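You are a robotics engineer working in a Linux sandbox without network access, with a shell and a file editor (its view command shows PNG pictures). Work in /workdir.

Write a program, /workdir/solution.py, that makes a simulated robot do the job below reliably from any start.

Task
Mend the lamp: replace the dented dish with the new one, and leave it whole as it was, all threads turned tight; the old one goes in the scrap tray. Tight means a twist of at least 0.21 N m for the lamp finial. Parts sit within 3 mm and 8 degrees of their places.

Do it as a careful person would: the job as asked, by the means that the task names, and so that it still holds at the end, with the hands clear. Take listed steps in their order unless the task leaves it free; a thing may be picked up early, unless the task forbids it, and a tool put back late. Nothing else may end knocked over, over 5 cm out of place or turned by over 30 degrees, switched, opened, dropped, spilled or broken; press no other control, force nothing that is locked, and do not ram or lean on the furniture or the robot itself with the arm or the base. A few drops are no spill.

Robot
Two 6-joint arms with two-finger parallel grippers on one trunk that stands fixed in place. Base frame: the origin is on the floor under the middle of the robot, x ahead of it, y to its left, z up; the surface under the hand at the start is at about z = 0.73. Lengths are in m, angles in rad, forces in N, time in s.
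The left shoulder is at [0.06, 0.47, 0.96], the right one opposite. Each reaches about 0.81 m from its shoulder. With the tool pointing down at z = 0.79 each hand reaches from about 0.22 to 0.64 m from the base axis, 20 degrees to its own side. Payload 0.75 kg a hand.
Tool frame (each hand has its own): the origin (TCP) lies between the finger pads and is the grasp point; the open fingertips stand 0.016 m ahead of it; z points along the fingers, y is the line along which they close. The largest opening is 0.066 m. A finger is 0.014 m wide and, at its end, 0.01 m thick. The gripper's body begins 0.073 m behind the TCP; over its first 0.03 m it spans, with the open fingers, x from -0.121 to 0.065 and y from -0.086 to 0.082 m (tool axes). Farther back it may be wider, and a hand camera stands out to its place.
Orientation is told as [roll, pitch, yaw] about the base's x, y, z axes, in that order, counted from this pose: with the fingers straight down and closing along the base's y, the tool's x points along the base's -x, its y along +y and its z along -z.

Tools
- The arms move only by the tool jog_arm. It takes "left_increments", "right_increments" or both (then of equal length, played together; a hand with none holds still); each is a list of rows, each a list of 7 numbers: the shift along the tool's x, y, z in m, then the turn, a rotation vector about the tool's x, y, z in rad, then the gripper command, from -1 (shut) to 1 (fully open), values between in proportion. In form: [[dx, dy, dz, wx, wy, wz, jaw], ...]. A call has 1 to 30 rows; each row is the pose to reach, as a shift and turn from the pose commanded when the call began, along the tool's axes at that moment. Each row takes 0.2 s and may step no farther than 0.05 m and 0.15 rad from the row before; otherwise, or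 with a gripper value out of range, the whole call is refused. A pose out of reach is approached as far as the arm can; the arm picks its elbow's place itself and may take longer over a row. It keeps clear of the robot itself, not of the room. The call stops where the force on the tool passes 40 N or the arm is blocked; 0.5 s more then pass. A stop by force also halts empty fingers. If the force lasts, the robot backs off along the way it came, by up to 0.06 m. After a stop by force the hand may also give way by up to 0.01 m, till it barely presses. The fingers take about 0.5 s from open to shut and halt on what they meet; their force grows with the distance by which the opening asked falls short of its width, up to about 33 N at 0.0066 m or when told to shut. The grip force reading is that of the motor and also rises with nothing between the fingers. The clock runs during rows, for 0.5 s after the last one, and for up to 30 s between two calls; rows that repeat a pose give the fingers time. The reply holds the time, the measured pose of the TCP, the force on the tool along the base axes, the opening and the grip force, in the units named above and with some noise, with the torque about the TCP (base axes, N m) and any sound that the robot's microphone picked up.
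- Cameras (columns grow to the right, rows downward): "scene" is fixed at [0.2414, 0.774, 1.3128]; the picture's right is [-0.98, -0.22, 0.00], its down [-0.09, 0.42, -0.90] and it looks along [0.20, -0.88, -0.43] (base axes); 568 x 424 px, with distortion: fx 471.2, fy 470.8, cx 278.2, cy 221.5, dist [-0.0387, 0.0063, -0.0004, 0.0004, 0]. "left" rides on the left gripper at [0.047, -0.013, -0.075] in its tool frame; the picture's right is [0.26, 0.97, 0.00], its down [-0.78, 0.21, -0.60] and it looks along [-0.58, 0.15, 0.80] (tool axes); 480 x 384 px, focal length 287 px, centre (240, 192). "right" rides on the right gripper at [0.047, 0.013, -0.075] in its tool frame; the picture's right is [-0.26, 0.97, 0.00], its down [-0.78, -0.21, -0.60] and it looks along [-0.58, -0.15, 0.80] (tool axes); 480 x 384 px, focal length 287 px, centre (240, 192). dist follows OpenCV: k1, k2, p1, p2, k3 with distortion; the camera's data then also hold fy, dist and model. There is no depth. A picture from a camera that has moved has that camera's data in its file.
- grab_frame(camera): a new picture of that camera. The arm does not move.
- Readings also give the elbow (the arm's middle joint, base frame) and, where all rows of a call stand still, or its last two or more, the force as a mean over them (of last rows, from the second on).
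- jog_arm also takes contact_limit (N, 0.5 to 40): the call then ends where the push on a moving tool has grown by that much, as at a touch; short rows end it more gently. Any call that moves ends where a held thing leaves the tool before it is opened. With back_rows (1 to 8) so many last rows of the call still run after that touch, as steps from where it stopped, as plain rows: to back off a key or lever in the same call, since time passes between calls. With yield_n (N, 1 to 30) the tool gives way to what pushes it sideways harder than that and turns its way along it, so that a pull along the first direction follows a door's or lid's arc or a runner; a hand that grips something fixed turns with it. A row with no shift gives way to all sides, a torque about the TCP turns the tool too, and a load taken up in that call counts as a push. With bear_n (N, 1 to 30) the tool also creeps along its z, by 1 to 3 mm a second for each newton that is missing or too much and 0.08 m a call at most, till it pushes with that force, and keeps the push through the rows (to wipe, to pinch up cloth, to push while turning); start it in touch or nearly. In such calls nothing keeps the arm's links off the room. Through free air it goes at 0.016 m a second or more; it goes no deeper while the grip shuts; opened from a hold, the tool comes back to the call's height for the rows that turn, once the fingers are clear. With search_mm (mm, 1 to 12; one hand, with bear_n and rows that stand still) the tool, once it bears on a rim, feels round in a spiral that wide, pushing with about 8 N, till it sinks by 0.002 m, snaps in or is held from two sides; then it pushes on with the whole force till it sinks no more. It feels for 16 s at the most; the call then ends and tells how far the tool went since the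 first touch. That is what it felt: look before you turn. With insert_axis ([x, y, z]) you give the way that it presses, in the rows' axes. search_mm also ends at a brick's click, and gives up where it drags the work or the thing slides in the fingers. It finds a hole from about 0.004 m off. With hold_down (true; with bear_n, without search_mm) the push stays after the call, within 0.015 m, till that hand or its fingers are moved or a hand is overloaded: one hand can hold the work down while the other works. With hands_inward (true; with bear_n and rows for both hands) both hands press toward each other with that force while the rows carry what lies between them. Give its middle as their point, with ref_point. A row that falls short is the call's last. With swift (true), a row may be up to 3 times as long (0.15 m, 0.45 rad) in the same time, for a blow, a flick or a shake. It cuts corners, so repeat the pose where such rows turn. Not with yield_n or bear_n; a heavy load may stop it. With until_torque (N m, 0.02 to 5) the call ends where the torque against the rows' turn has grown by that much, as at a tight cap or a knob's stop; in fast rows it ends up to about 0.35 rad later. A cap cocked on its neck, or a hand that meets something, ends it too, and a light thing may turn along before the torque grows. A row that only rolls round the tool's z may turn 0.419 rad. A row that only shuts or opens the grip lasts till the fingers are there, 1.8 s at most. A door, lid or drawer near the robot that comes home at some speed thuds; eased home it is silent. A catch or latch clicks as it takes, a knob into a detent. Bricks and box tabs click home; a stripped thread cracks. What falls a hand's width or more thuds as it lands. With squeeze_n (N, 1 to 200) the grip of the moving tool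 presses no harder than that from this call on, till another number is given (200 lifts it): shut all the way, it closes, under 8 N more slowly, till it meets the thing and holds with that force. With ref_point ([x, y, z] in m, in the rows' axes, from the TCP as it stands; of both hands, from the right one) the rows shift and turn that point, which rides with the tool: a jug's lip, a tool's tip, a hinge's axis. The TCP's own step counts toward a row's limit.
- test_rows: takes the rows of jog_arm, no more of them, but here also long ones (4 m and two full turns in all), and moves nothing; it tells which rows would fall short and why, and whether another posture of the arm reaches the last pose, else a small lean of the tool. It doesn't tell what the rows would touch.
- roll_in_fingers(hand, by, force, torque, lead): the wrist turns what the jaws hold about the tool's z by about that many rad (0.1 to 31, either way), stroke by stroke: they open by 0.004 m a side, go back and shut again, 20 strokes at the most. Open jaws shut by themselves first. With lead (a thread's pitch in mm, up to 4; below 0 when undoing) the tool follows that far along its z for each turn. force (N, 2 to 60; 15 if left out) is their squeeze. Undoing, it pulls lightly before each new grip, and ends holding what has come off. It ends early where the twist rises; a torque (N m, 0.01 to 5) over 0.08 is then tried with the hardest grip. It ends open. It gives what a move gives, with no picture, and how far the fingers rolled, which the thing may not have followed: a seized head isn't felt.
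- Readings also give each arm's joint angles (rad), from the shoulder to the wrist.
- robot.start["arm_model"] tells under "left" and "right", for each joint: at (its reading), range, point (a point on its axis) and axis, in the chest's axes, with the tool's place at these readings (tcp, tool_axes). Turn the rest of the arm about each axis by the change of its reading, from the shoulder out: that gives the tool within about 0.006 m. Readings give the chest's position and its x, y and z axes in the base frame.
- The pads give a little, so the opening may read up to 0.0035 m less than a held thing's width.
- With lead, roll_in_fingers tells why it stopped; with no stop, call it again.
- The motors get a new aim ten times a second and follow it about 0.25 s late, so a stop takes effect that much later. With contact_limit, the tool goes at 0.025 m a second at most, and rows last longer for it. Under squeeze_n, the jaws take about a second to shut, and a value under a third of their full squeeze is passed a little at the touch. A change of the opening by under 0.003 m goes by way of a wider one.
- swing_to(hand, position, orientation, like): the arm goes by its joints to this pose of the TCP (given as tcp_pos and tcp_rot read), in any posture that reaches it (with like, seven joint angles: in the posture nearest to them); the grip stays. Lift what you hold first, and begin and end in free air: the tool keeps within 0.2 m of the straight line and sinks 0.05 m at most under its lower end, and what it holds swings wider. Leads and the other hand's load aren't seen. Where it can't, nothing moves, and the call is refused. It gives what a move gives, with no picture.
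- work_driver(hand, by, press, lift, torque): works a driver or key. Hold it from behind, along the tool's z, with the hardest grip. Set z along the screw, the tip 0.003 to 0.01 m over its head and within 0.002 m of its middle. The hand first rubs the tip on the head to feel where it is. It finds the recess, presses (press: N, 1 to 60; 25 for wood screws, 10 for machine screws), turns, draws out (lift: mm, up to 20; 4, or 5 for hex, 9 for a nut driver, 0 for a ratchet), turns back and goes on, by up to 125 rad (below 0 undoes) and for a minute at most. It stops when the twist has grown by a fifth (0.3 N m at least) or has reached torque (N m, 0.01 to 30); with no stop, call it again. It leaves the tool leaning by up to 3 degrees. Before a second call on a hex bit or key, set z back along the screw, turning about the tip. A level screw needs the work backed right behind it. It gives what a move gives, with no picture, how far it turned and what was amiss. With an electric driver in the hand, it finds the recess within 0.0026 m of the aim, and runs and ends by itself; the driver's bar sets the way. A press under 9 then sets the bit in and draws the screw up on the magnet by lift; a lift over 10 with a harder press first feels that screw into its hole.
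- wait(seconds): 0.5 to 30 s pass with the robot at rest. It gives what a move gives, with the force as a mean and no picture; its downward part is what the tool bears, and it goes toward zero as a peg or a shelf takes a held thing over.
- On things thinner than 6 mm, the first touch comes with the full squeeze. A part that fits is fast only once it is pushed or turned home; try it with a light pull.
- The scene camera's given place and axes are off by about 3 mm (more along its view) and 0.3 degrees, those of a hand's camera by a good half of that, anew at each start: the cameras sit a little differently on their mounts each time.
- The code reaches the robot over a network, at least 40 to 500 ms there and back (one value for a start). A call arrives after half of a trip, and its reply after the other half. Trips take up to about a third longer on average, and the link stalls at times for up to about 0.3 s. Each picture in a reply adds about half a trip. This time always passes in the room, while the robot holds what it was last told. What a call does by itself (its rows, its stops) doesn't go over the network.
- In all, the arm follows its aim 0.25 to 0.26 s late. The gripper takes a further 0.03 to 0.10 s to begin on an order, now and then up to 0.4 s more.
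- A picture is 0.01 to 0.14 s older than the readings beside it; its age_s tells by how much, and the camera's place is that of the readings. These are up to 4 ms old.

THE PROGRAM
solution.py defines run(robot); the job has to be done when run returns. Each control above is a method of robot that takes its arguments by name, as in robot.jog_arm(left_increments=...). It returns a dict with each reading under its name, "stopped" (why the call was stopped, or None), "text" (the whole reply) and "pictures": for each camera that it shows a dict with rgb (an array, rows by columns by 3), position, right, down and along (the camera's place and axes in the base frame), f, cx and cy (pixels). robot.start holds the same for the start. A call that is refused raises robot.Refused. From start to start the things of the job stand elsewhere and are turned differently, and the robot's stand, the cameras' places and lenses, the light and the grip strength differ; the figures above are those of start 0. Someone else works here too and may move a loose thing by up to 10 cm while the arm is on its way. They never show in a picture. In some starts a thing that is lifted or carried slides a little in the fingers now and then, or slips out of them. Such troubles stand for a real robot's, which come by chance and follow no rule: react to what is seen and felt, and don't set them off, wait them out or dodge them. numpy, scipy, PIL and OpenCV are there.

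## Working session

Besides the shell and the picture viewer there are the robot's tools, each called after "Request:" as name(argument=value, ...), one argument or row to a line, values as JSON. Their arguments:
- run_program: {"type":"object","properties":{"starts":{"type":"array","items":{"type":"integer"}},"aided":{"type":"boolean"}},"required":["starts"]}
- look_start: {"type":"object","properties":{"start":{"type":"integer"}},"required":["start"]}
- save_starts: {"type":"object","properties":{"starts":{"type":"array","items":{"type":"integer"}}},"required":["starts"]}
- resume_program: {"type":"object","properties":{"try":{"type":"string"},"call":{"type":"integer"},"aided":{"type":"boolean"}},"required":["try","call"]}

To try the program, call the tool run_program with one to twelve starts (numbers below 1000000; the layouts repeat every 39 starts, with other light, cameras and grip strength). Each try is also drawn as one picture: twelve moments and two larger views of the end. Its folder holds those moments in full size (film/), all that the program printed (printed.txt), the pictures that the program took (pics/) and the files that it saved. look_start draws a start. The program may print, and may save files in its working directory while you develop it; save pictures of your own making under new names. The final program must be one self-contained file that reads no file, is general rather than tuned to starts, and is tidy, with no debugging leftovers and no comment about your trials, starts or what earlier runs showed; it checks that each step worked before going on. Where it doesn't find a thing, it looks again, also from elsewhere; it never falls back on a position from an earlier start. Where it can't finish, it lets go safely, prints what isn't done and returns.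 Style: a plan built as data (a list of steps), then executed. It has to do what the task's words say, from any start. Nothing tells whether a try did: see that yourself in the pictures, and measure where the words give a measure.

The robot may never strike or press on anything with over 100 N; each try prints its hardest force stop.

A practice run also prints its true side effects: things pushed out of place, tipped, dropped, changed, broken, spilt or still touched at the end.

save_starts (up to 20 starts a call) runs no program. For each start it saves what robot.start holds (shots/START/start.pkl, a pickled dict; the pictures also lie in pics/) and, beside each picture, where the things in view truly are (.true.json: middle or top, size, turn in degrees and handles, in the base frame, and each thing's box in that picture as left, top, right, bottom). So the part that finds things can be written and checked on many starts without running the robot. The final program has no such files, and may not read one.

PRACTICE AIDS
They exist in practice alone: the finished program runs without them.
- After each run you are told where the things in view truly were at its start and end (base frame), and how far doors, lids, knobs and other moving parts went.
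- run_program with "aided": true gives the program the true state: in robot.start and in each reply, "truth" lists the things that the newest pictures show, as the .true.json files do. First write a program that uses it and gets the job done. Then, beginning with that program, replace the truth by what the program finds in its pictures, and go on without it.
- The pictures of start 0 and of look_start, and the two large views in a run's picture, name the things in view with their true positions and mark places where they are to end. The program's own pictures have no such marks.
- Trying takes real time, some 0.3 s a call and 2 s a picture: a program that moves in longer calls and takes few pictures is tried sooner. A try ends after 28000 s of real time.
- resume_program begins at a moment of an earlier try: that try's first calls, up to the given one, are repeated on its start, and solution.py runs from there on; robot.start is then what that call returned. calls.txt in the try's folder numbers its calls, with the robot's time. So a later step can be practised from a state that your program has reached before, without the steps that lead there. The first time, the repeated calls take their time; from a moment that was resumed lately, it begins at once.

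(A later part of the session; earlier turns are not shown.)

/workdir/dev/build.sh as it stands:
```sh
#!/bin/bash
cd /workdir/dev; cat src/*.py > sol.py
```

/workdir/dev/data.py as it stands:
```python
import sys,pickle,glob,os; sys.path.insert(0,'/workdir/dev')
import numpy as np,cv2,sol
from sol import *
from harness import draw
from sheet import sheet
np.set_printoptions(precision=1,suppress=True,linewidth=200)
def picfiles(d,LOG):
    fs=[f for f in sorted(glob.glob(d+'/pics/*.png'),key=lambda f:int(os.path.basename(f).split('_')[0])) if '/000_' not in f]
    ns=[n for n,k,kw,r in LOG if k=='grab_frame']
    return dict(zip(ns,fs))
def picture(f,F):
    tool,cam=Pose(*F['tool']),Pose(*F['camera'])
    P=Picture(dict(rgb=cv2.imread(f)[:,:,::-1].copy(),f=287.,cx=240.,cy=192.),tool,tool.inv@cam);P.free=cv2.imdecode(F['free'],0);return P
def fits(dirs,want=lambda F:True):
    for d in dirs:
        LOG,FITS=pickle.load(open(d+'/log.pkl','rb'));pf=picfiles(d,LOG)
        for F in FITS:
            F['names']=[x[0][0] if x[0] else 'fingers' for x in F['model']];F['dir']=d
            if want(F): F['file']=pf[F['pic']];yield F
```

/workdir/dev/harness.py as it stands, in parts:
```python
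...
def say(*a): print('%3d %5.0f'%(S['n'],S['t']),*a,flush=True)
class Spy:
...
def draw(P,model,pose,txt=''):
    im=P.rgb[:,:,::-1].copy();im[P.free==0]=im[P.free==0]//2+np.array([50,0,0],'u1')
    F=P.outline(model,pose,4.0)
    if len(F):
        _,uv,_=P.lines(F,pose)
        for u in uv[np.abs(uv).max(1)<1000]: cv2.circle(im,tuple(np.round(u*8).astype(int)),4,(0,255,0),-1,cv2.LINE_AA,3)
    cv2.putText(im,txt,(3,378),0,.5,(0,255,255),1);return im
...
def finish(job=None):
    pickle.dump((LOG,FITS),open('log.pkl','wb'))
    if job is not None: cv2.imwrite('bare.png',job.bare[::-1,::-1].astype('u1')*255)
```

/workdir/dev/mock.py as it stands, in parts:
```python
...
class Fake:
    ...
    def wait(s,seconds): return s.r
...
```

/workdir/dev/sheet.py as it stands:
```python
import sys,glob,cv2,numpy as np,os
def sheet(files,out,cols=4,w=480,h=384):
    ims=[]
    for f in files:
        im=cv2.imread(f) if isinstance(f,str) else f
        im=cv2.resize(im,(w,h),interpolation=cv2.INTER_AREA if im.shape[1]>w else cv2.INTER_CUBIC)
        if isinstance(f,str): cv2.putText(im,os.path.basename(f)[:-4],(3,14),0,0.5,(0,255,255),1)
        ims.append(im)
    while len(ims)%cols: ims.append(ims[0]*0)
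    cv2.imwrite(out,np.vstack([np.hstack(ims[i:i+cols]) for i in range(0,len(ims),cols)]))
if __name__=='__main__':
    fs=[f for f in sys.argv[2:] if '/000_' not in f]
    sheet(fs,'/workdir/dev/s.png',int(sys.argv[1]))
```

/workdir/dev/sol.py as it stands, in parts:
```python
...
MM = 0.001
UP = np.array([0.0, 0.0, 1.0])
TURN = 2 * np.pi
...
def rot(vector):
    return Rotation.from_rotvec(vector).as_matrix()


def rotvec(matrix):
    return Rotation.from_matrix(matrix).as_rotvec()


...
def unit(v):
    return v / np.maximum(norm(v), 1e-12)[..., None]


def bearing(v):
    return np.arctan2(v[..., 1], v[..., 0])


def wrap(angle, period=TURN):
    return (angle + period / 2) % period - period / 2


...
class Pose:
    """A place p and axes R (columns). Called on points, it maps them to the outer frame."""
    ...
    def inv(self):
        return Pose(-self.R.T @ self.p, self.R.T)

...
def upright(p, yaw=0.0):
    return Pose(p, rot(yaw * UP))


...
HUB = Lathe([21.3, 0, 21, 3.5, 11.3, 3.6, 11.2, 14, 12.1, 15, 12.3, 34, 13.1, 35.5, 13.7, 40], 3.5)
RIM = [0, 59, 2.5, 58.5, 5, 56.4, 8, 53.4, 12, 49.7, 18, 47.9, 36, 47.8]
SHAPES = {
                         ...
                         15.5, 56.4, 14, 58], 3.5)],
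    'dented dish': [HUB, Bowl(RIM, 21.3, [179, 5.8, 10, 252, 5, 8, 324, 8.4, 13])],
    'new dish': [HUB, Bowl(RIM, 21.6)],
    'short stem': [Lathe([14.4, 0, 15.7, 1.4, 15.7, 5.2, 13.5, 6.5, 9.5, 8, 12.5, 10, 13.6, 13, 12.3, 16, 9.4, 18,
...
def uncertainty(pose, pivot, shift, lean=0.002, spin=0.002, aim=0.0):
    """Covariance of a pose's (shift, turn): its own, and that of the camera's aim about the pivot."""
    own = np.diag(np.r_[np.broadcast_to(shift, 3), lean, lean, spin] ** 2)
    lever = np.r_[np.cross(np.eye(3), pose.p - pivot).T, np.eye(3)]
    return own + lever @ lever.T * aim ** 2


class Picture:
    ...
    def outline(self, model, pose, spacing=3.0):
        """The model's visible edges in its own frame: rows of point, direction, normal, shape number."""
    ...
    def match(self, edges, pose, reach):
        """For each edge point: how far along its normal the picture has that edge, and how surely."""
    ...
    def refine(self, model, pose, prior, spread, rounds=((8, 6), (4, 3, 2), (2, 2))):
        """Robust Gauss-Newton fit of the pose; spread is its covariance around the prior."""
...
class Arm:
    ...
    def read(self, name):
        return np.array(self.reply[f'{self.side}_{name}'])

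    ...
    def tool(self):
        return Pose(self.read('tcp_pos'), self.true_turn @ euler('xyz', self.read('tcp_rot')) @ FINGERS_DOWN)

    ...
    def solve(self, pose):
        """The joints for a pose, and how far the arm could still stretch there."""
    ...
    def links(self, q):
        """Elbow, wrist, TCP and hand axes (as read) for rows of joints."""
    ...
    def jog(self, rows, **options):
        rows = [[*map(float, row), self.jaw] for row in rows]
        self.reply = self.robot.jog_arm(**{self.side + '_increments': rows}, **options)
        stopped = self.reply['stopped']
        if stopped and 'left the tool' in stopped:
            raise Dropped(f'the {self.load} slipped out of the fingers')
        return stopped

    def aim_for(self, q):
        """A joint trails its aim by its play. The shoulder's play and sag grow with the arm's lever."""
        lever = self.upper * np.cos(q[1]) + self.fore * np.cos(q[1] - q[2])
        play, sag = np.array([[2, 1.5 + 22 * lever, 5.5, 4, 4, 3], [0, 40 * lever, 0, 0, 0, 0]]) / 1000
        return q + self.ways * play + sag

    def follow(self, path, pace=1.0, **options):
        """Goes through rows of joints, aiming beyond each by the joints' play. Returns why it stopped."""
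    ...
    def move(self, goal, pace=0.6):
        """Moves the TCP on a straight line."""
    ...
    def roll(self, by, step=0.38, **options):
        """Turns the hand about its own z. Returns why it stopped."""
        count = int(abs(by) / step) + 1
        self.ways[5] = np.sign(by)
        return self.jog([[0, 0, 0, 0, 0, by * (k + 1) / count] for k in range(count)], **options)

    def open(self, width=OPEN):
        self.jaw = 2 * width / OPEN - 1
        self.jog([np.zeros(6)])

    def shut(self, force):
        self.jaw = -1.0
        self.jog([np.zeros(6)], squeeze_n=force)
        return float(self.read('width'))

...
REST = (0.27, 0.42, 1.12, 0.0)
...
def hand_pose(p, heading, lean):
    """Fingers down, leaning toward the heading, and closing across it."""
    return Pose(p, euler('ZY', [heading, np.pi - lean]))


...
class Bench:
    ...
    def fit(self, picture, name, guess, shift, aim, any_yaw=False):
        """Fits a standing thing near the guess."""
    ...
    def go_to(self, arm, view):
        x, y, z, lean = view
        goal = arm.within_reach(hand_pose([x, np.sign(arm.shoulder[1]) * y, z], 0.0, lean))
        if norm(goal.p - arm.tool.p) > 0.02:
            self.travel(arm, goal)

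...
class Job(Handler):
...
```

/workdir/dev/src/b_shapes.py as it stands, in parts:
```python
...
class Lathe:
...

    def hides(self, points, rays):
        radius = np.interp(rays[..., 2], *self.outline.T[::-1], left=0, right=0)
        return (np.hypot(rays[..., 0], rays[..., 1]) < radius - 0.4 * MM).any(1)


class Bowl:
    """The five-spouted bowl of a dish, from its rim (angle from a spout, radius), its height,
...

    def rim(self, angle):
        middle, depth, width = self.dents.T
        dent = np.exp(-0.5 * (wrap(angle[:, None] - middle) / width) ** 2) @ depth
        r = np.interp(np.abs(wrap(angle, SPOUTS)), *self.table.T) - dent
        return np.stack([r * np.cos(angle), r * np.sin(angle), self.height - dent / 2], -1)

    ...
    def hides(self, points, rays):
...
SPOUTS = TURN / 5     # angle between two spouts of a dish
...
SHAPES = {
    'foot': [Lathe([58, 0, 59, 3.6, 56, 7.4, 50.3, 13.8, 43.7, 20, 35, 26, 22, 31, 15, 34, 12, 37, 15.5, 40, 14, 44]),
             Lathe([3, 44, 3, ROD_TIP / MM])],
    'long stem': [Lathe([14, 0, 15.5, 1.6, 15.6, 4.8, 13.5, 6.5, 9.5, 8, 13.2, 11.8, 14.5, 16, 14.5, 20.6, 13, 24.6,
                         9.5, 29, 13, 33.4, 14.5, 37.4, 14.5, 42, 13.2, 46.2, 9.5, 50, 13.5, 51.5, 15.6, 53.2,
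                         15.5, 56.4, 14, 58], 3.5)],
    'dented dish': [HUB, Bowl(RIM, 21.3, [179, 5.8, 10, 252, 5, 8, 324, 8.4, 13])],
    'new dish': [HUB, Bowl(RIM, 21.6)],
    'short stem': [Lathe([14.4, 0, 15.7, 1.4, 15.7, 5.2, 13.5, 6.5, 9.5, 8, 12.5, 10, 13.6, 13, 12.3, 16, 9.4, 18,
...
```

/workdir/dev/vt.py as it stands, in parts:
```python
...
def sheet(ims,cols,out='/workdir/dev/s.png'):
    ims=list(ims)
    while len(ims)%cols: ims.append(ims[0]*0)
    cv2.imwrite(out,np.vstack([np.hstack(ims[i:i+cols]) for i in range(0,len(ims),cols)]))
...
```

View /workdir/dev/s.png

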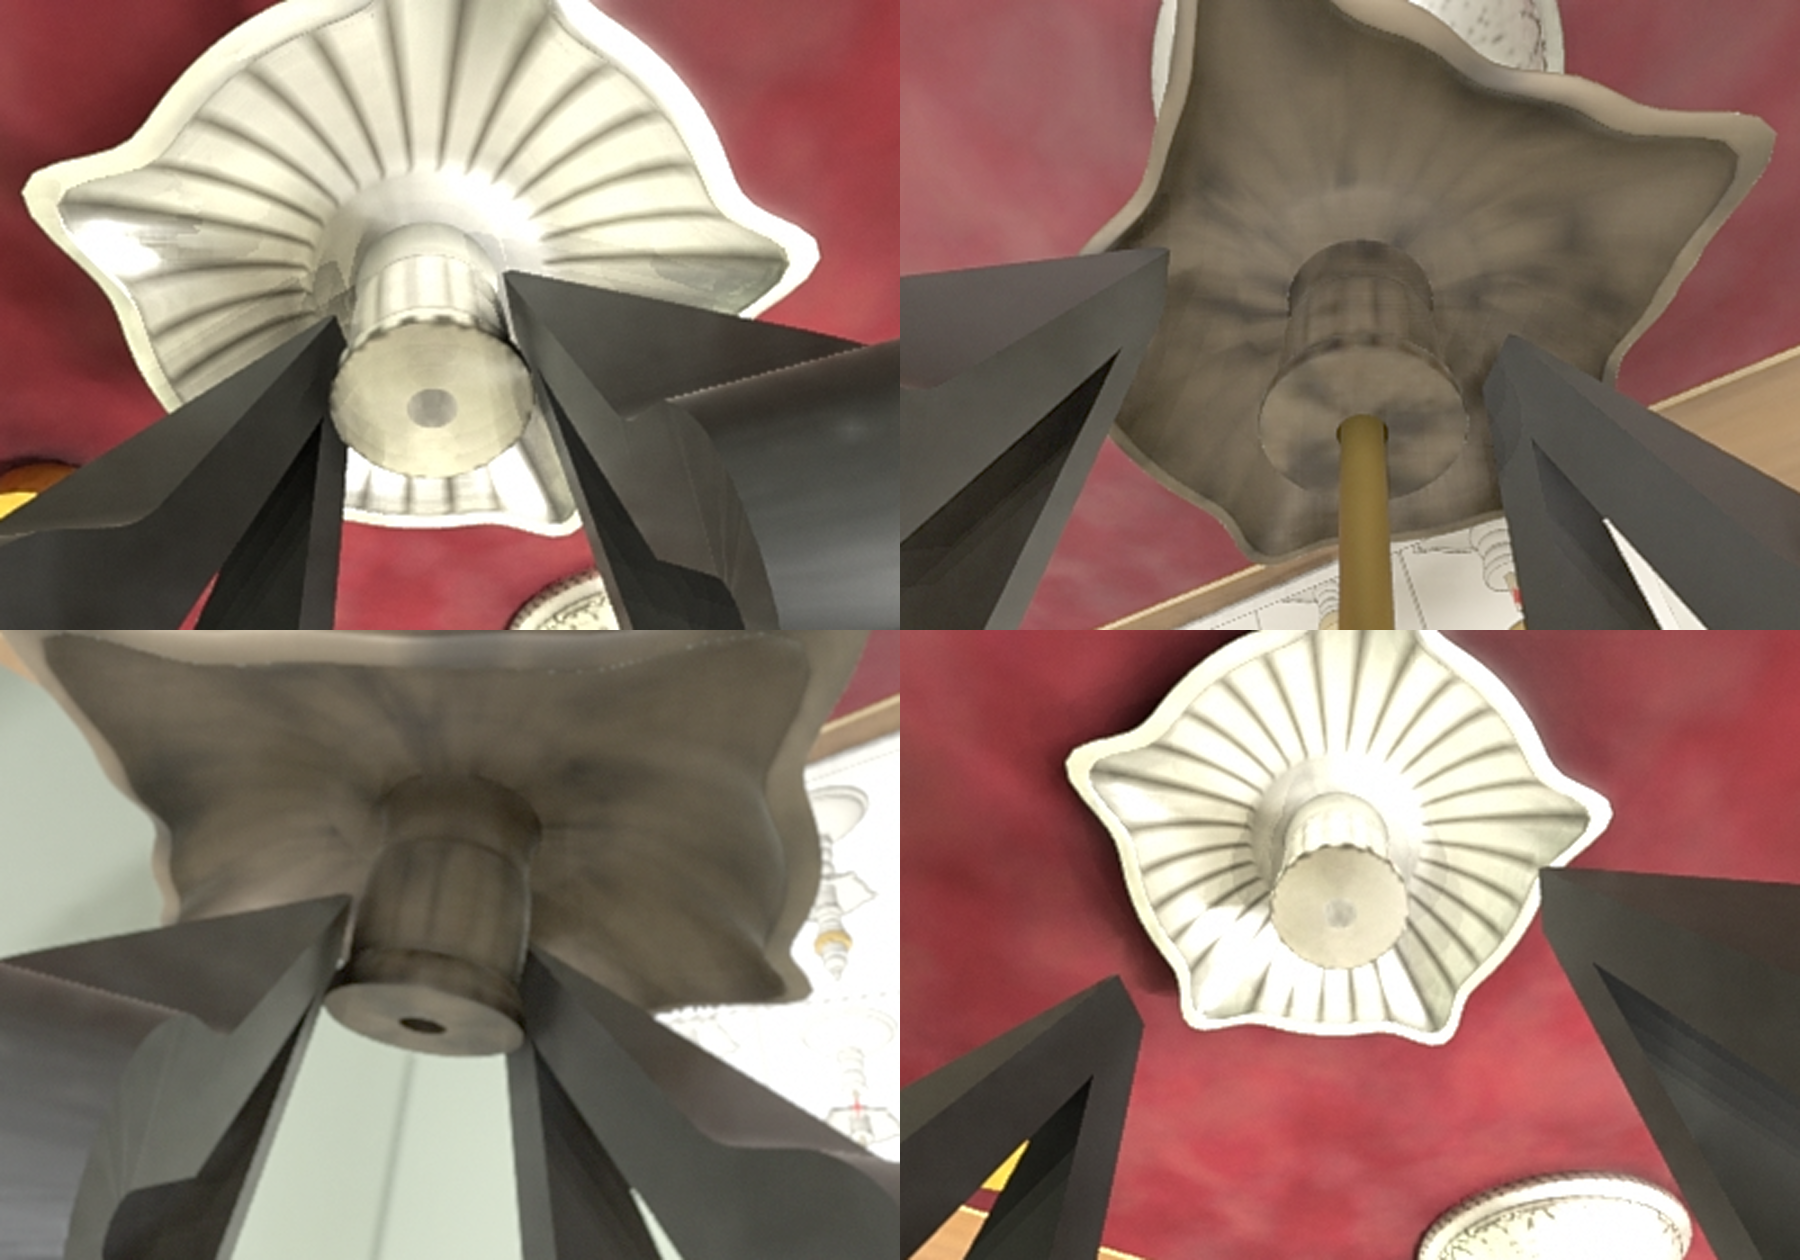

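```bash
cd /workdir/dev; python - <<'EOF'
import re
p='src/b_shapes.py';s=open(p).read()
old=s[s.index("    def rim(self, angle):"):s.index("    def hides(self, points, rays):\n        def depth")]
new='''    def rim(self, angle, inset=0.0):
        middle, depth, width = self.dents.T
        dent = np.exp(-0.5 * (wrap(angle[:, None] - middle) / width) ** 2) @ depth
        r = np.interp(np.abs(wrap(angle, SPOUTS)), *self.table.T) * (1 - inset * self.P[0]) - dent
        return np.stack([r * np.cos(angle), r * np.sin(angle), self.height - dent * self.P[2] + inset * self.P[1]], -1)

    P = np.array([0.06, 0.0, 0.5])

    def edges(self, eye, step):
        angle = np.linspace(0, TURN, int(0.25 / step), endpoint=False)
        along = unit(self.rim(angle + 0.02) - self.rim(angle - 0.02))
        return np.r_[self.rim(angle), self.rim(angle, 1)], np.r_[along, along], np.r_[np.cross(along, UP), 0 * along]

'''
open(p,'w').write(s.replace(old,new))
EOF
bash build.sh; cat > bundle1.py <<'EOF'
from data import *
DD,ND=SHAPES['dented dish'][1],SHAPES['new dish'][1]
def mk(F):
    m=[]
    for (n,i),lv in F['model']:
        m.append((SHAPES[n][i],lv))
    return m
L=list(fits(sorted(glob.glob('/workdir/runs/01[5-8]*')),lambda F:F['names'][0]!='fingers' and any('dish' in n for n in F['names']) and F['fit'][2]>.44 and F['fit'][3]>225 and len(F['priors'])==1))
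seen=set();L2=[]
for F in L:
    key=(F['dir'],len(F['model']),F['fit'][3]//60,'new dish' in F['names'],F['pic']//60 if len(F['model'])>6 else F['pic'])
    if key not in seen: seen.add(key);L2.append(F)
print(len(L),len(L2));data=[]
for F in L2:
    P=picture(F['file'],F);pose=Pose(*F['fit'][:2]);model=mk(F)
    if F['dir'].endswith('018_start8') and F['pic'] in(318,320): continue
    C=uncertainty(pose,P.tool.p,.003,.02 if len(model)==2 else .002,.05,.02)
    if any(s is DD for s,_ in model):
        pose=max((P.refine(model,pose@upright([0,0,0],k*SPOUTS),pose@upright([0,0,0],k*SPOUTS),C,((4,3,2),)) for k in range(5)),key=merit).pose
    data.append([P,model,pose,C,pose,F])
def get(): return np.r_[ND.table[:,1],ND.height,Bowl.P,DD.dents.ravel(),DD.height]
def put(t):
    ND.table[:,1]=DD.table[:,1]=t[:7];ND.height=t[7];Bowl.P=t[8:11].copy();DD.dents=t[11:20].reshape(3,3).copy();DD.height=t[20]
t0=get();sig=np.r_[[.001]*7,.001,.02,.002,.4,[.1,.003,.06]*3,.002];n=len(t0)
for it in range(16):
    t=get();H=np.diag(1/sig**2);g=-(t-t0)/sig**2;sc=[];reach=5 if it<4 else 3 if it<9 else 2
    for d in data:
        P,model,pose,C,prior,F=d;fit=P.refine(model,pose,prior,C,((4,3,2),));d[2]=pose=fit.pose;sc.append(fit.score)
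        E=P.outline(model,pose);J,off,sure,sh=P.match(E,pose,reach);sl=J[:,:3]@pose.R;Js=np.zeros((len(E),n))
        for k,(s,lv) in enumerate(model):
            m=E[:,9]==k
            if not isinstance(s,Bowl) or not m.any(): continue
            a=bearing(E[m,:3]);ins=1.*~E[m,6:9].any(1);p0=s.rim(a,ins)
            for j in range(n):
                put(t+np.eye(n)[j]*sig[j]*.01);Js[m,j]=((s.rim(a,ins)-p0)*sl[m]).sum(1)/(sig[j]*.01)
            put(t)
        w=.25*sh*sure/((reach/2.5)**2+off**2);Hp=np.linalg.inv(J.T*w@J+np.linalg.inv(C));X=Js.T*w@J
        H+=Js.T*w@Js-X@Hp@X.T;g+=Js.T@(w*off)-X@Hp@(J.T@(w*off))
    put(t+np.linalg.solve(H,g));print(it,np.mean(sc).round(3),end='; ',flush=True)
np.set_printoptions(precision=3)
print();print(ND.table[:,1]*1000,ND.height,DD.height,Bowl.P,DD.dents/[np.pi/180,MM,np.pi/180])
print([(d[5]['dir'][-6:],d[5]['pic'],round(d[5]['fit'][2],2),round(float(s),2)) for d,s in zip(data,sc) if len(d[1])<6])
big=sorted([d for d in data if len(d[1])<6],key=lambda d:-d[5]['fit'][3])
sheet([draw(d[0],d[1],d[2])[0:280,50:450] for d in big[:12:2]],'/workdir/dev/s.png',3,600,420)
EOF
time python bundle1.py | sed 's/np.float64//g'
```

```text
183 113
0 0.604; 1 0.62; 2 0.623; 3 0.624; 4 0.624; 5 0.626; 6 0.626; 7 0.626; 8 0.626; 9 0.627; 10 0.627; 11 0.627; 12 0.627; 13 0.627; 14 0.627; 15 0.627; 
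[58.731 58.013 56.029 52.933 49.394 47.601 47.497] 0.021817825355899653 0.021838671664892232 [0.069 0.    0.576] [[178.495   5.046  10.212]
 [252.24    3.989   8.126]
 [323.832   6.91   13.635]]
[('start4', 76, (0.83), 0.6), ('start5', 85, (0.82), 0.55), ('start4', 100, (0.77), 0.59), ('start4', 108, (0.77), 0.68), ('start4', 114, (0.77), 0.61), ('start4', 120, (0.76), 0.56), ('start4', 126, (0.75), 0.64), ('start4', 128, (0.83), 0.56), ('start4', 130, (0.76), 0.54), ('start4', 137, (0.83), 0.62), ('start7', 86, (0.77), 0.65), ('start7', 90, (0.78), 0.56), ('start7', 93, (0.77), 0.56), ('start7', 95, (0.77), 0.62), ('start7', 99, (0.81), 0.62), ('start0', 140, (0.52), 0.49), ('start0', 142, (0.49), 0.48), ('start0', 145, (0.54), 0.51), ('start0', 151, (0.65), 0.61), ('start1', 156, (0.65), 0.69), ('start1', 159, (0.52), 0.55), ('start1', 167, (0.45), 0.38), ('start1', 169, (0.45), 0.4), ('start8', 285, (0.63), 0.64), ('start8', 288, (0.6), 0.62), ('start8', 292, (0.61), 0.6), ('start8', 294, (0.63), 0.5), ('start8', 300, (0.59), 0.65), ('start8', 308, (0.76), 0.68), ('start8', 311, (0.73), 0.67), ('start8', 316, (0.75), 0.67), ('start8', 331, (0.7), 0.71)]
real	2m36.236s
user	2m32.191s
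sys	0m4.117s
```

View /workdir/dev/s.png

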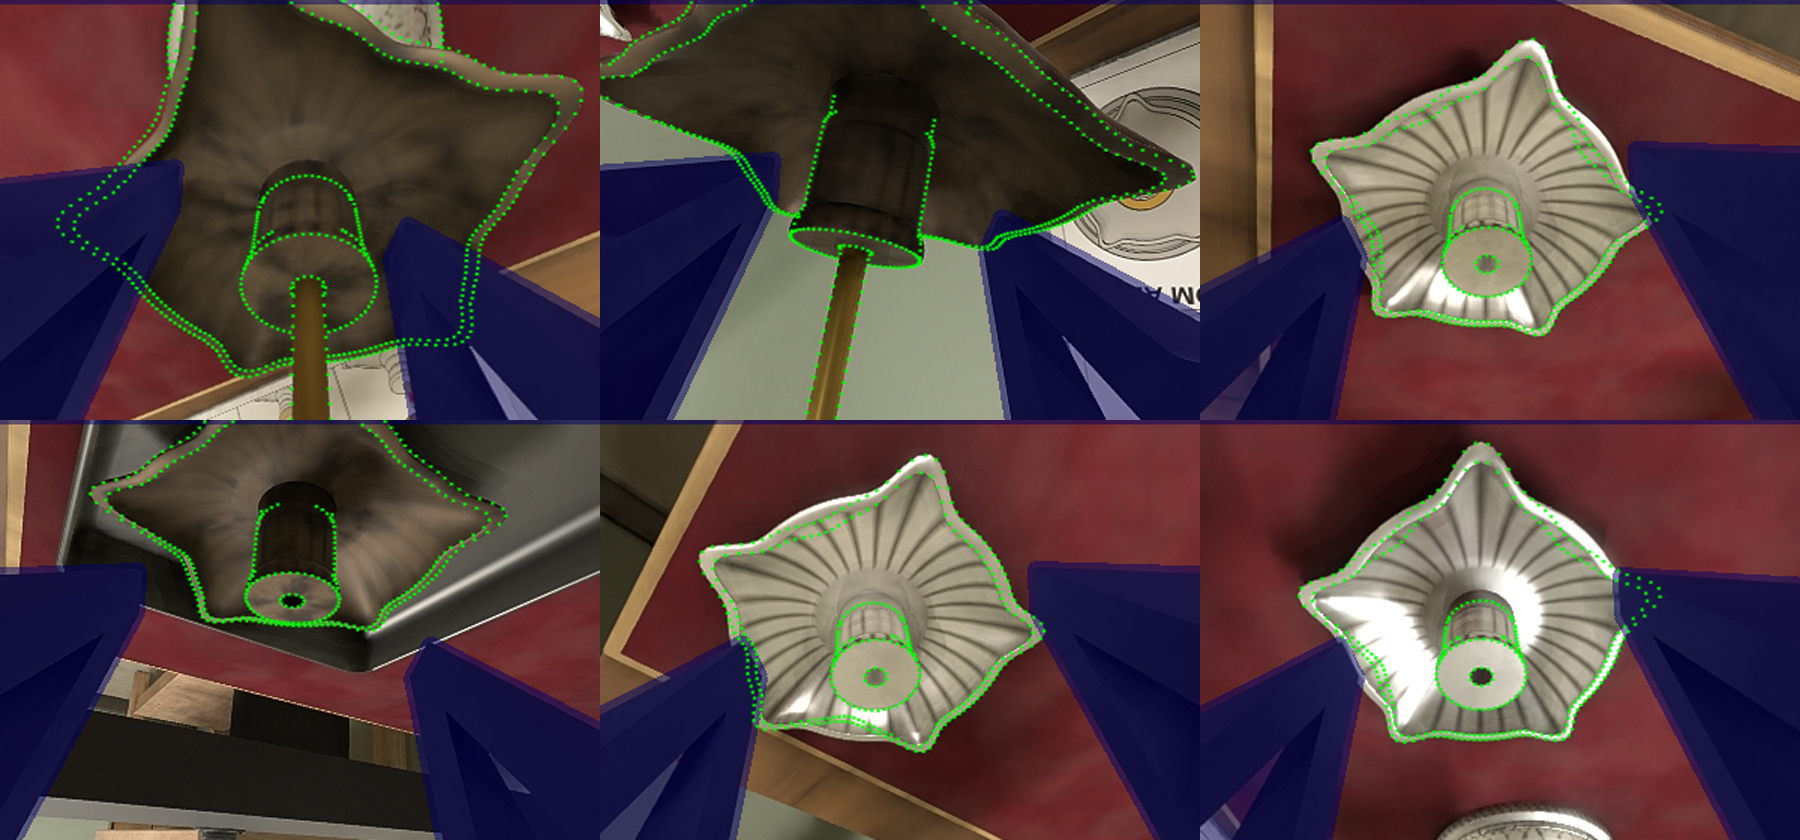

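```bash
cd /workdir/dev; python - <<'EOF'
p='src/b_shapes.py';s=open(p).read()
s=s.replace("* (1 - inset * self.P[0]) - dent","- inset * np.interp(np.abs(wrap(angle, SPOUTS)), self.table[:, 0], self.P[3:]) - dent * (1 - inset * self.P[0])").replace("P = np.array([0.06, 0.0, 0.5])","P = np.array([0.0, 0.0, 0.55] + [0.0036] * 7)")
open(p,'w').write(s)
p='bundle1.py';s=open(p).read()
s=s.replace("m.append((SHAPES[n][i],lv))","m.append((SHAPES['new dish' if len(F['model'])==2 and '/018' not in F['dir'] else n][i],lv))")
s=s.replace("Bowl.P=t[8:11].copy();DD.dents=t[11:20].reshape(3,3).copy();DD.height=t[20]","Bowl.P=t[8:18].copy();DD.dents=t[18:27].reshape(3,3).copy();DD.height=t[27]").replace(".001,.02,.002,.4,",".001,.1,.002,.4,[.001]*7,").replace("range(16)","range(11)").replace("it<9","it<7").replace("F['pic']//60 if","F['pic']//200 if").replace("print(ND.table[:,1]*1000,ND.height,DD.height,Bowl.P,","print(ND.table[:,1]*1000,ND.height,DD.height,Bowl.P*1000,")
open(p,'w').write(s)
EOF
bash build.sh; time python bundle1.py | sed 's/np.float64//g'
```

```text
183 94
0 0.62; 1 0.652; 2 0.656; 3 0.655; 4 0.655; 5 0.657; 6 0.658; 7 0.658; 8 0.658; 9 0.658; 10 0.658; 
[58.951 58.202 56.186 53.052 49.532 47.73  47.63 ] 0.021725876233536612 0.021832405236730894 [165.118   0.462 473.851   4.325   4.265   4.041   3.807   3.62    3.424   3.441] [[178.478   5.629  10.408]
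 [252.086   4.734   8.305]
 [323.575   8.02   13.8  ]]
[('start4', 76, (0.83), 0.76), ('start5', 85, (0.82), 0.72), ('start4', 100, (0.77), 0.7), ('start4', 108, (0.77), 0.74), ('start4', 114, (0.77), 0.75), ('start4', 120, (0.76), 0.74), ('start4', 126, (0.75), 0.81), ('start4', 128, (0.83), 0.74), ('start4', 130, (0.76), 0.74), ('start4', 137, (0.83), 0.82), ('start7', 86, (0.77), 0.73), ('start7', 90, (0.78), 0.73), ('start7', 93, (0.77), 0.76), ('start7', 95, (0.77), 0.81), ('start7', 99, (0.81), 0.8), ('start0', 140, (0.52), 0.49), ('start0', 142, (0.49), 0.49), ('start0', 145, (0.54), 0.54), ('start0', 151, (0.65), 0.62), ('start1', 156, (0.65), 0.71), ('start1', 159, (0.52), 0.62), ('start1', 167, (0.45), 0.39), ('start1', 169, (0.45), 0.39), ('start8', 285, (0.63), 0.65), ('start8', 288, (0.6), 0.62), ('start8', 292, (0.61), 0.6), ('start8', 294, (0.63), 0.66), ('start8', 300, (0.59), 0.66), ('start8', 308, (0.76), 0.71), ('start8', 311, (0.73), 0.7), ('start8', 316, (0.75), 0.69), ('start8', 331, (0.7), 0.73)]
real	1m35.866s
user	1m34.449s
sys	0m1.513s
```

View /workdir/dev/s.png

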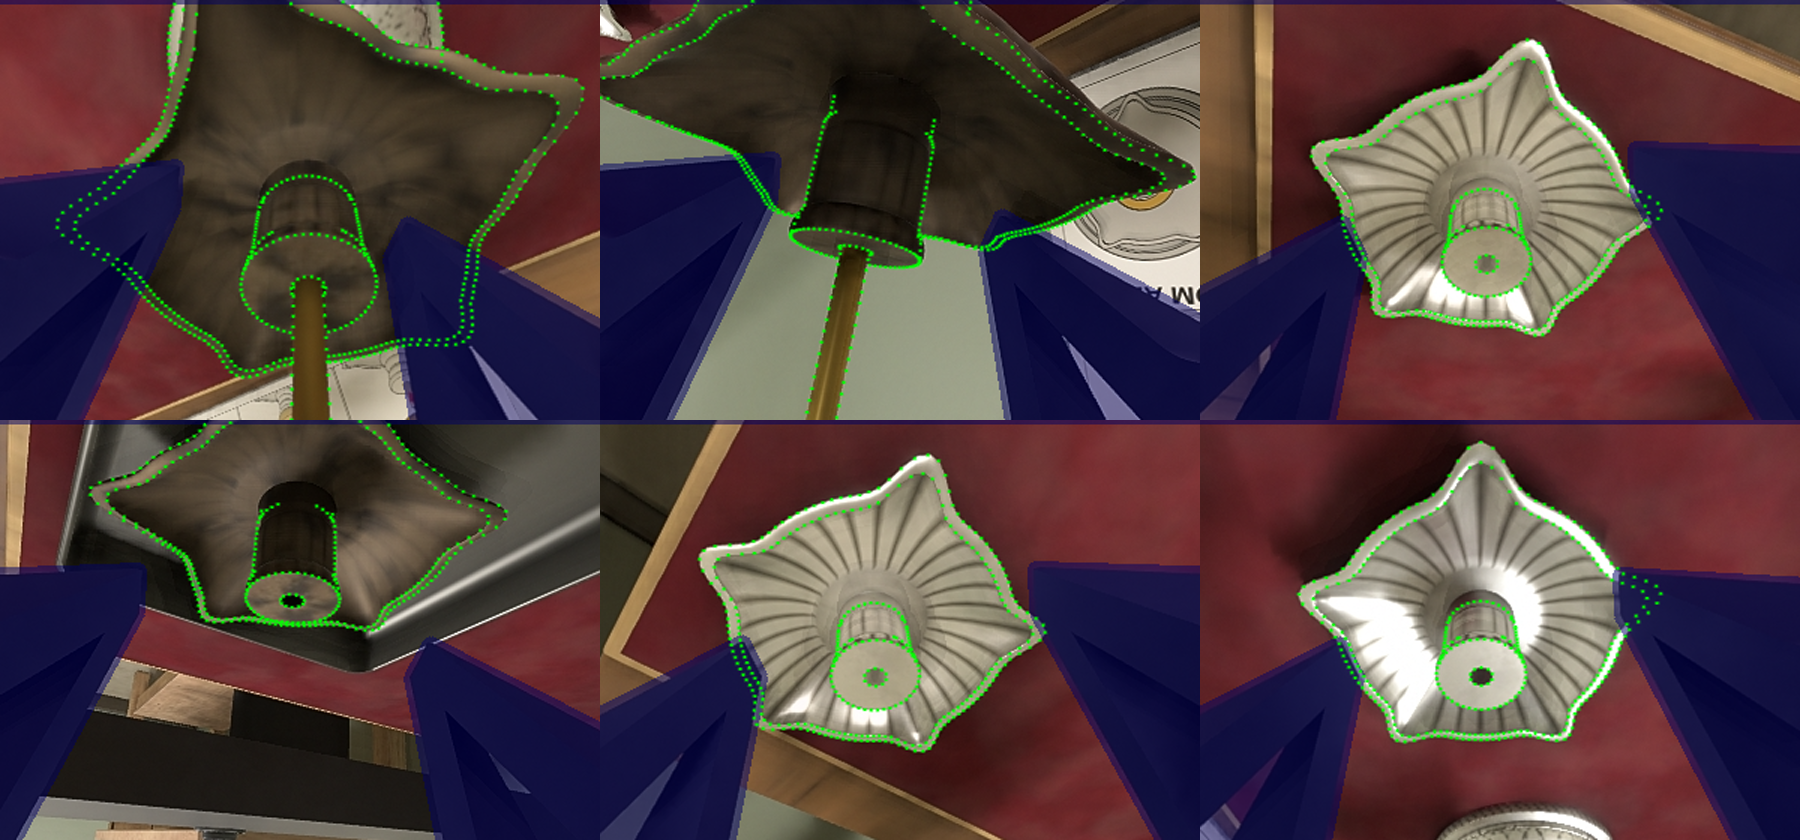

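```bash
cd /workdir/dev; python - <<'EOF'
p='src/b_shapes.py';s=open(p).read()
old=s[s.index("    def rim(self, angle, inset"):s.index("    def hides(self, points, rays):\n        def depth")]
new='''    def rim(self, angle):
        middle, depth, width = self.dents.T
        dent = np.exp(-0.5 * (wrap(angle[:, None] - middle) / width) ** 2) @ depth
        r = np.interp(np.abs(wrap(angle, SPOUTS)), *self.table.T) - dent
        return np.stack([r * np.cos(angle), r * np.sin(angle), self.height - 0.47 * dent], -1)

    def edges(self, eye, step):
        angle = np.linspace(0, TURN, int(0.25 / step), endpoint=False)
        outer, along = self.rim(angle), unit(self.rim(angle + 0.02) - self.rim(angle - 0.02))
        inner = outer * [0.928, 0.928, 1.02]
        return np.r_[outer, inner], np.r_[along, along], np.r_[np.cross(along, UP), 0 * along]

'''
s=s.replace(old,new)
s=s.replace("RIM = [0, 59, 2.5, 58.5, 5, 56.4, 8, 53.4, 12, 49.7, 18, 47.9, 36, 47.8]","RIM = [0, 59, 2.5, 58.2, 5, 56.2, 8, 53.1, 12, 49.5, 18, 47.7, 36, 47.6]")
s=s.replace("Bowl(RIM, 21.3, [179, 5.8, 10, 252, 5, 8, 324, 8.4, 13])","Bowl(RIM, 21.8, [178.5, 5.5, 10.4, 252, 4.6, 8.3, 323.6, 7.9, 13.8])").replace("Bowl(RIM, 21.6)","Bowl(RIM, 21.8)")
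open(p,'w').write(s)
EOF
bash build.sh; cp ../solution.py driver.py; cat > ../solution.py <<'EOF'
import sys,traceback; sys.path.insert(0,'/workdir/dev')
import harness as H, sol, numpy as np
from sol import *
def run(robot):
    robot=H.Spy(robot); job=Job(robot); arm=job.right; rng=np.random.default_rng(0)
    job.go_to(job.left,REST); job.go_to(arm,REST)
    def rel(q0,q1):
        _,_,t,R=arm.links([q0,q1]); return np.r_[(t[1]-t[0])@R[0],rotvec(R[0].T@R[1])]
    for d,z,lean in ((.56,.96,.12),(.40,.96,0),(.45,.84,0)):
        h=-.05
        base=hand_pose([.06+d*np.cos(h),-.47+d*np.sin(h),z],h+.3,lean); arm.follow([arm.solve(base+.08*UP*(d<.5))[0]]); arm.move(base)
        F=rot(h*UP)
        for back,slow in ((1.0,1),(1.0,3),(2.0,2)):
          for trial in range(2):
            goal=base+rng.normal(size=3)*.002; q=arm.solve(goal)[0]
            ways=np.where(arm.solve(goal+-.01*UP)[0]-q<-1e-3,-1,1); out=[]
            for it in range(3):
                a0=arm.aim_for(arm.q); arm.ways=-ways; a1=arm.aim_for(q-ways*back*np.array([3,6,5,4,4,3])/1000); arm.ways=ways; a2=arm.aim_for(q)
                rows=[rel(a0,a1)]*2+[rel(a0,a1+(a2-a1)*(k+1)/slow) for k in range(slow)]+[rel(a0,a2)]*3
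                arm.jog(rows); out.append((arm.tool.p-goal.p)@F*1000)
            arm.reply=robot.wait(seconds=2); out.append((arm.tool.p-goal.p)@F*1000)
            arm.shut(20); out.append((arm.tool.p-goal.p)@F*1000); arm.open()
            if not lean: arm.roll(1.5);arm.roll(-1.5); out.append((arm.tool.p-goal.p)@F*1000)
            H.say(d,back,slow,*out)
    H.finish()
EOF
```

```text
(no output)
```

Request:
run_program(
  starts=[0,4],
  aided=true,
)

```text
start 0: the program ran to its end; ended at 318 s after 140 calls; force stops 0; side effects: none; picture: runs/019_start0/film.png
truly, at the start (base frame, m): lamp foot middle [0.403, -0.126, 0.847], turned -45.0 degrees; long stem middle [0.403, -0.126, 0.818], turned -45.0 degrees; dish middle [0.57, -0.162, 0.765], turned -94.0 degrees; short stem middle [0.403, -0.126, 0.905], turned -45.0 degrees; lotus collar middle [0.403, -0.126, 0.932], turned -45.0 degrees; lamp finial middle [0.403, -0.126, 0.967], turned -45.0 degrees; dented dish middle [0.403, -0.126, 0.867], turned -45.0 degrees; scrap tray top [0.512, 0.16, 0.749], turned -90.0 degrees; red work board middle [0.499, -0.115, 0.737], turned -90.0 degrees; scrap tray middle [0.512, 0.16, 0.757], turned -90.0 degrees
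truly, at the end (base frame, m): lamp foot middle [0.403, -0.126, 0.847], turned -45.0 degrees; long stem middle [0.403, -0.126, 0.818], turned -45.0 degrees; dish middle [0.57, -0.162, 0.765], turned -94.0 degrees; short stem middle [0.403, -0.126, 0.905], turned -45.0 degrees; lotus collar middle [0.403, -0.126, 0.932], turned -45.0 degrees; lamp finial middle [0.403, -0.126, 0.967], turned -45.0 degrees; dented dish middle [0.403, -0.126, 0.867], turned -45.0 degrees; scrap tray top [0.512, 0.16, 0.749], turned -90.0 degrees; red work board middle [0.499, -0.115, 0.737], turned -90.0 degrees
 10    25 0.56 1.0 1 [-1.   0.3 -2.5] [ 0.1 -0.  -1.1] [-0.5 -0.2  1.6] [-0.4 -0.2  2.2] [-0.9  0.   2.4]
 16    38 0.56 1.0 1 [0.1 0.4 0.7] [-0.  -0.  -1.2] [-0.6  0.6  1.9] [-0.6  0.7  2.4] [-1.3  1.   1.7]
 22    53 0.56 1.0 3 [ 0.9 -1.4 -1.9] [0.2 0.6 0.3] [-0.4 -0.5  2.2] [-0.5 -0.2  3. ] [-0.4 -0.1  2.6]
 28    68 0.56 1.0 3 [ 0.  -0.2 -3.4] [-0.3  0.   0.4] [ 0.3 -0.8  0. ] [ 0.1 -0.6  0.4] [-0.2 -0.3 -0.9]
 34    83 0.56 2.0 2 [ 1.7  0.4 -1.5] [-0.  -0.7  3. ] [0.  0.5 1.5] [-0.3  0.4  0.4] [-1.2  1.7 -4.3]
 40    97 0.56 2.0 2 [ 0.1 -2.2  2.3] [ 0.8  0.4 -0.8] [0.1 0.9 0.6] [-0.1  1.   1.1] [-1.2  1.2  1.4]
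 50   119 0.4 1.0 1 [-0.5  1.1 -1. ] [-0.1 -0.1  0.4] [-0.3  1.3 -2.1] [-0.5  1.4 -2.6] [-0.6  1.6 -2.7] [-0.9  2.7 -4. ]
 58   136 0.4 1.0 1 [ 1.4 -1.9  2.8] [-0.3 -0.5  0.7] [ 0.6  0.1 -0.9] [ 0.2  0.2 -1.6] [-0.2  1.5 -2.5] [-0.1  1.4 -2.9]
 66   154 0.4 1.0 3 [ 0.5 -0.9  3. ] [-0.1 -0.7 -1.2] [0.3 0.5 1.2] [0.1 0.6 0.4] [ 0.1  0.8 -0.4] [ 0.1  1.9 -1.7]
 74   172 0.4 1.0 3 [ 0.4 -1.5  3.2] [-0.2 -0.3 -0.4] [-0.4  0.4 -0.1] [-0.4  0.6 -1.2] [-0.4  0.6 -1.9] [-0.8  1.3 -2.9]
 82   190 0.4 2.0 2 [ 0.6 -1.3  2.7] [ 0.3  0.1 -0.9] [0.6 0.5 1.8] [0.2 0.6 0.9] [-0.   0.7 -0.2] [ 0.1  2.  -1. ]
 90   208 0.4 2.0 2 [-0.2 -1.4  1.6] [ 0.3 -0.9 -0.7] [-0.2 -0.1  1.7] [-0.6  0.4  0.7] [ 0.2  1.3 -0.5] [-0.5  1.6 -2.4]
100   228 0.45 1.0 1 [-0.4 -0.7 -2.6] [ 0.6 -0.5  1.4] [-0.2 -0.4  0.1] [-0.6 -0.2 -0.5] [-0.9  0.  -1.5] [-0.8  1.6 -1.8]
108   245 0.45 1.0 1 [ 1.5 -1.4  2.9] [-0.   0.  -1.5] [ 0.3 -0.3 -0.4] [-0.  -0.2 -0.8] [-1.4  1.  -1.8] [-1.9  1.  -2.5]
116   264 0.45 1.0 3 [ 2.  -1.1  2.7] [-0.3  0.   0.5] [ 0.1  0.1 -0.8] [-0.3  0.2 -1.3] [-0.4  1.7 -2.2] [-0.6  1.6 -2.7]
124   282 0.45 1.0 3 [ 1.1 -1.2  2.5] [-0.3  0.6  0.6] [ 0.2 -0.6 -0.1] [-0.2 -0.5 -0.7] [-0.1 -0.1 -1.7] [-1.1  0.4 -2.1]
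132   300 0.45 2.0 2 [ 1.3 -1.1  2.6] [-0.1 -0.3 -0.1] [ 0.1 -0.4 -0. ] [-0.3 -0.2 -0.8] [-1.6  0.8 -2.7] [-1.6  0.7 -3.6]
140   318 0.45 2.0 2 [ 1.6 -0.9  3.9] [ 0.3 -0.2 -0.1] [ 0.4  0.3 -0.4] [-0.   0.4 -0.9] [-0.9  0.7 -2.2] [-0.8  1.9 -3.4]

start 4: the program ran to its end; ended at 286 s after 140 calls; force stops 0; side effects: none; picture: runs/019_start4/film.png
truly, at the start (base frame, m): lamp foot middle [0.334, -0.052, 0.847], turned -77.0 degrees; long stem middle [0.334, -0.052, 0.818], turned -77.0 degrees; dish middle [0.329, -0.289, 0.765], turned -11.0 degrees; short stem middle [0.334, -0.052, 0.905], turned -77.0 degrees; lotus collar middle [0.334, -0.052, 0.932], turned -77.0 degrees; lamp finial middle [0.334, -0.052, 0.967], turned -77.0 degrees; dented dish middle [0.334, -0.052, 0.867], turned -77.0 degrees; scrap tray top [0.462, 0.273, 0.749], turned -90.0 degrees; red work board middle [0.444, -0.002, 0.737], turned -90.0 degrees; scrap tray middle [0.462, 0.273, 0.757], turned -90.0 degrees
truly, at the end (base frame, m): lamp foot middle [0.334, -0.052, 0.847], turned -77.0 degrees; long stem middle [0.334, -0.052, 0.818], turned -77.0 degrees; dish middle [0.329, -0.289, 0.765], turned -11.0 degrees; short stem middle [0.334, -0.052, 0.905], turned -77.0 degrees; lotus collar middle [0.334, -0.052, 0.932], turned -77.0 degrees; lamp finial middle [0.334, -0.052, 0.967], turned -77.0 degrees; dented dish middle [0.334, -0.052, 0.867], turned -77.0 degrees; scrap tray top [0.462, 0.273, 0.749], turned -90.0 degrees; scrap tray middle [0.462, 0.273, 0.757], turned -90.0 degrees
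 10    23 0.56 1.0 1 [ 0.3 -2.1  0.1] [ 0.2 -0.9 -0.3] [-1.2  0.7  0.4] [-1.2  0.7  1.2] [-1.1  1.7  1.6]
 16    36 0.56 1.0 1 [-1.  -1.   1.6] [ 0.8 -0.  -1. ] [ 0.4 -0.1 -0.5] [ 0.4 -0.1 -0.4] [ 0.2  0.3 -0.3]
 22    49 0.56 1.0 3 [-0.8 -0.9 -0.7] [ 0.7 -0.6  0.8] [ 0.   1.2 -1.1] [-0.2  1.3 -0.6] [-0.2  1.5 -0.4]
 28    62 0.56 1.0 3 [ 0.6 -1.5 -0.5] [-0.1  1.9  0.7] [-0.1 -0.8  1. ] [-0.1 -0.7  1.7] [-0.4  0.6  0.4]
 34    76 0.56 2.0 2 [ 1.5 -2.8  0.7] [-1.   1.9 -2.4] [ 0.3 -1.9  3.1] [ 0.4 -1.7  2.5] [-0.6 -1.1 -0.4]
 40    89 0.56 2.0 2 [ 1.4 -1.3  0.2] [ 0.  -0.8 -0.9] [-0.4  1.6  2.6] [-0.4  1.8  3. ] [0.1 2.2 2.6]
 50   108 0.4 1.0 1 [ 0.2  0.9 -2.3] [-0.1 -0.8  2. ] [-0.7 -0.4 -1.3] [-1.  -0.3 -1.8] [-1.1  0.4 -2.7] [-1.2  1.3 -4.4]
 58   123 0.4 1.0 1 [ 0.9 -1.2  2.7] [ 0.5 -0.8  1.6] [-0.2  0.   0.4] [-0.6  0.2 -0.2] [-0.6  1.  -1.8] [-0.8  1.7 -2.2]
 66   140 0.4 1.0 3 [-0.1 -0.9  1.7] [ 0.6  0.4 -0.4] [ 0.4 -0.8  0.3] [ 0.2 -0.7 -0.2] [ 0.1  0.5 -1.9] [-0.1  1.  -2.3]
 74   156 0.4 1.0 3 [ 0.8 -1.2  3.1] [-0.1 -0.8 -0. ] [-0.9  0.8 -0.6] [-1.1  0.9 -1. ] [-1.5  1.9 -2.7] [-2.2  2.  -3.9]
 82   172 0.4 2.0 2 [ 2.4 -1.2  4.1] [-0.6 -0.4 -0.7] [-1.5  0.1  0.3] [-1.5  0.1 -0.3] [-1.2  1.5 -2. ] [-0.9  1.6 -2.3]
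 90   188 0.4 2.0 2 [ 1.  -2.2  3.7] [-0.4  0.2 -0.6] [-0.   0.6  0.4] [-0.3  0.6 -0.2] [-0.3  2.  -1.5] [-0.7  2.  -2.4]
100   206 0.45 1.0 1 [ 0.1 -1.  -3. ] [-0.1 -1.1  2.2] [-1.2  0.4  0.5] [-1.7  0.7 -0.1] [-2.3  1.3 -2.3] [-3.2  2.8 -3.8]
108   222 0.45 1.0 1 [ 3.9 -1.2  4.3] [-2.  -0.3 -1.6] [0.3 0.3 0.2] [-0.1  0.2 -0.4] [-0.4  0.5 -0.9] [-1.1  1.  -2.5]
116   238 0.45 1.0 3 [ 2.1 -1.1  2. ] [-2.2 -0.4 -0.3] [1.6 0.8 1.5] [1.3 0.9 1. ] [1.1 1.4 0.6] [-0.1  2.  -2.2]
124   254 0.45 1.0 3 [ 1.9 -1.1  2.8] [ 1.  -0.4  0.6] [-0.7  0.3 -0.3] [-1.2  0.2 -0.9] [-1.9  1.  -1.9] [-2.   1.2 -2.4]
132   270 0.45 2.0 2 [ 1.  -1.4  2.5] [ 0.9 -0.6 -0. ] [-1.2  0.3 -0.3] [-1.5  0.5 -1. ] [-2.5  0.9 -2. ] [-3.2  1.6 -3.1]
140   286 0.45 2.0 2 [ 1.9 -0.4  3.8] [ 0.3  1.4 -0.6] [ 0.6 -1.3 -0.6] [ 0.1 -1.1 -1.2] [-0.3 -0.3 -2.1] [-0.6 -0.4 -2.6]
```

```bash
cd /workdir; cat > solution.py <<'EOF'
import sys,traceback; sys.path.insert(0,'/workdir/dev')
import harness as H, sol, numpy as np
from sol import *
def run(robot):
    robot=H.Spy(robot); job=Job(robot); arm=job.right; rng=np.random.default_rng(0)
    job.go_to(job.left,REST); job.go_to(arm,REST)
    def rel(q0,q1):
        _,_,t,R=arm.links([q0,q1]); return np.r_[(t[1]-t[0])@R[0],rotvec(R[0].T@R[1])]
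    def aim(q,w): arm.ways=w; return arm.aim_for(q)
    for d,z,lean in ((.55,.96,.12),(.42,.96,0)):
        h=-.05
        base=hand_pose([.06+d*np.cos(h),-.47+d*np.sin(h),z],h+.3,lean); arm.follow([arm.solve(base+.08*UP*(d<.5))[0]]); arm.move(base)
        F=rot(h*UP)
        for mode in 'ABC':
          for trial in range(4):
            goal=base+rng.normal(size=3)*.002; q=arm.solve(goal)[0]; out=[]
            for it in range(3):
                q0=arm.q; a0=arm.aim_for(q0)
                if mode=='A':
                    w=np.where(np.abs(q-q0)>.0008,np.sign(q-q0),0); seq=[aim(q,w)]*3+[aim(q,0*w)]*2
                else:
                    w=np.array([1,1,-1,1,1,1])
                    if mode=='B': seq=[aim(q,w*a*(-1)**k) for k,a in enumerate(np.linspace(1.7,.4,12))]+[aim(q,0*w)]*2
                    else: seq=[aim(q,w*a*(-1)**k) for k,a in enumerate(np.linspace(1.4,.5,7)) for _ in(0,1)]+[aim(q,0*w)]*2
                arm.jog([rel(a0,a) for a in seq]); out.append((arm.tool.p-goal.p)@F*1000)
            arm.shut(20); out.append((arm.tool.p-goal.p)@F*1000); arm.open()
            if not lean: arm.roll(1.5);arm.roll(-1.5); arm.ways*=0; out.append((arm.tool.p-goal.p)@F*1000)
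            H.say(d,mode,*out)
    H.finish()
EOF
```

```text
(no output)
```

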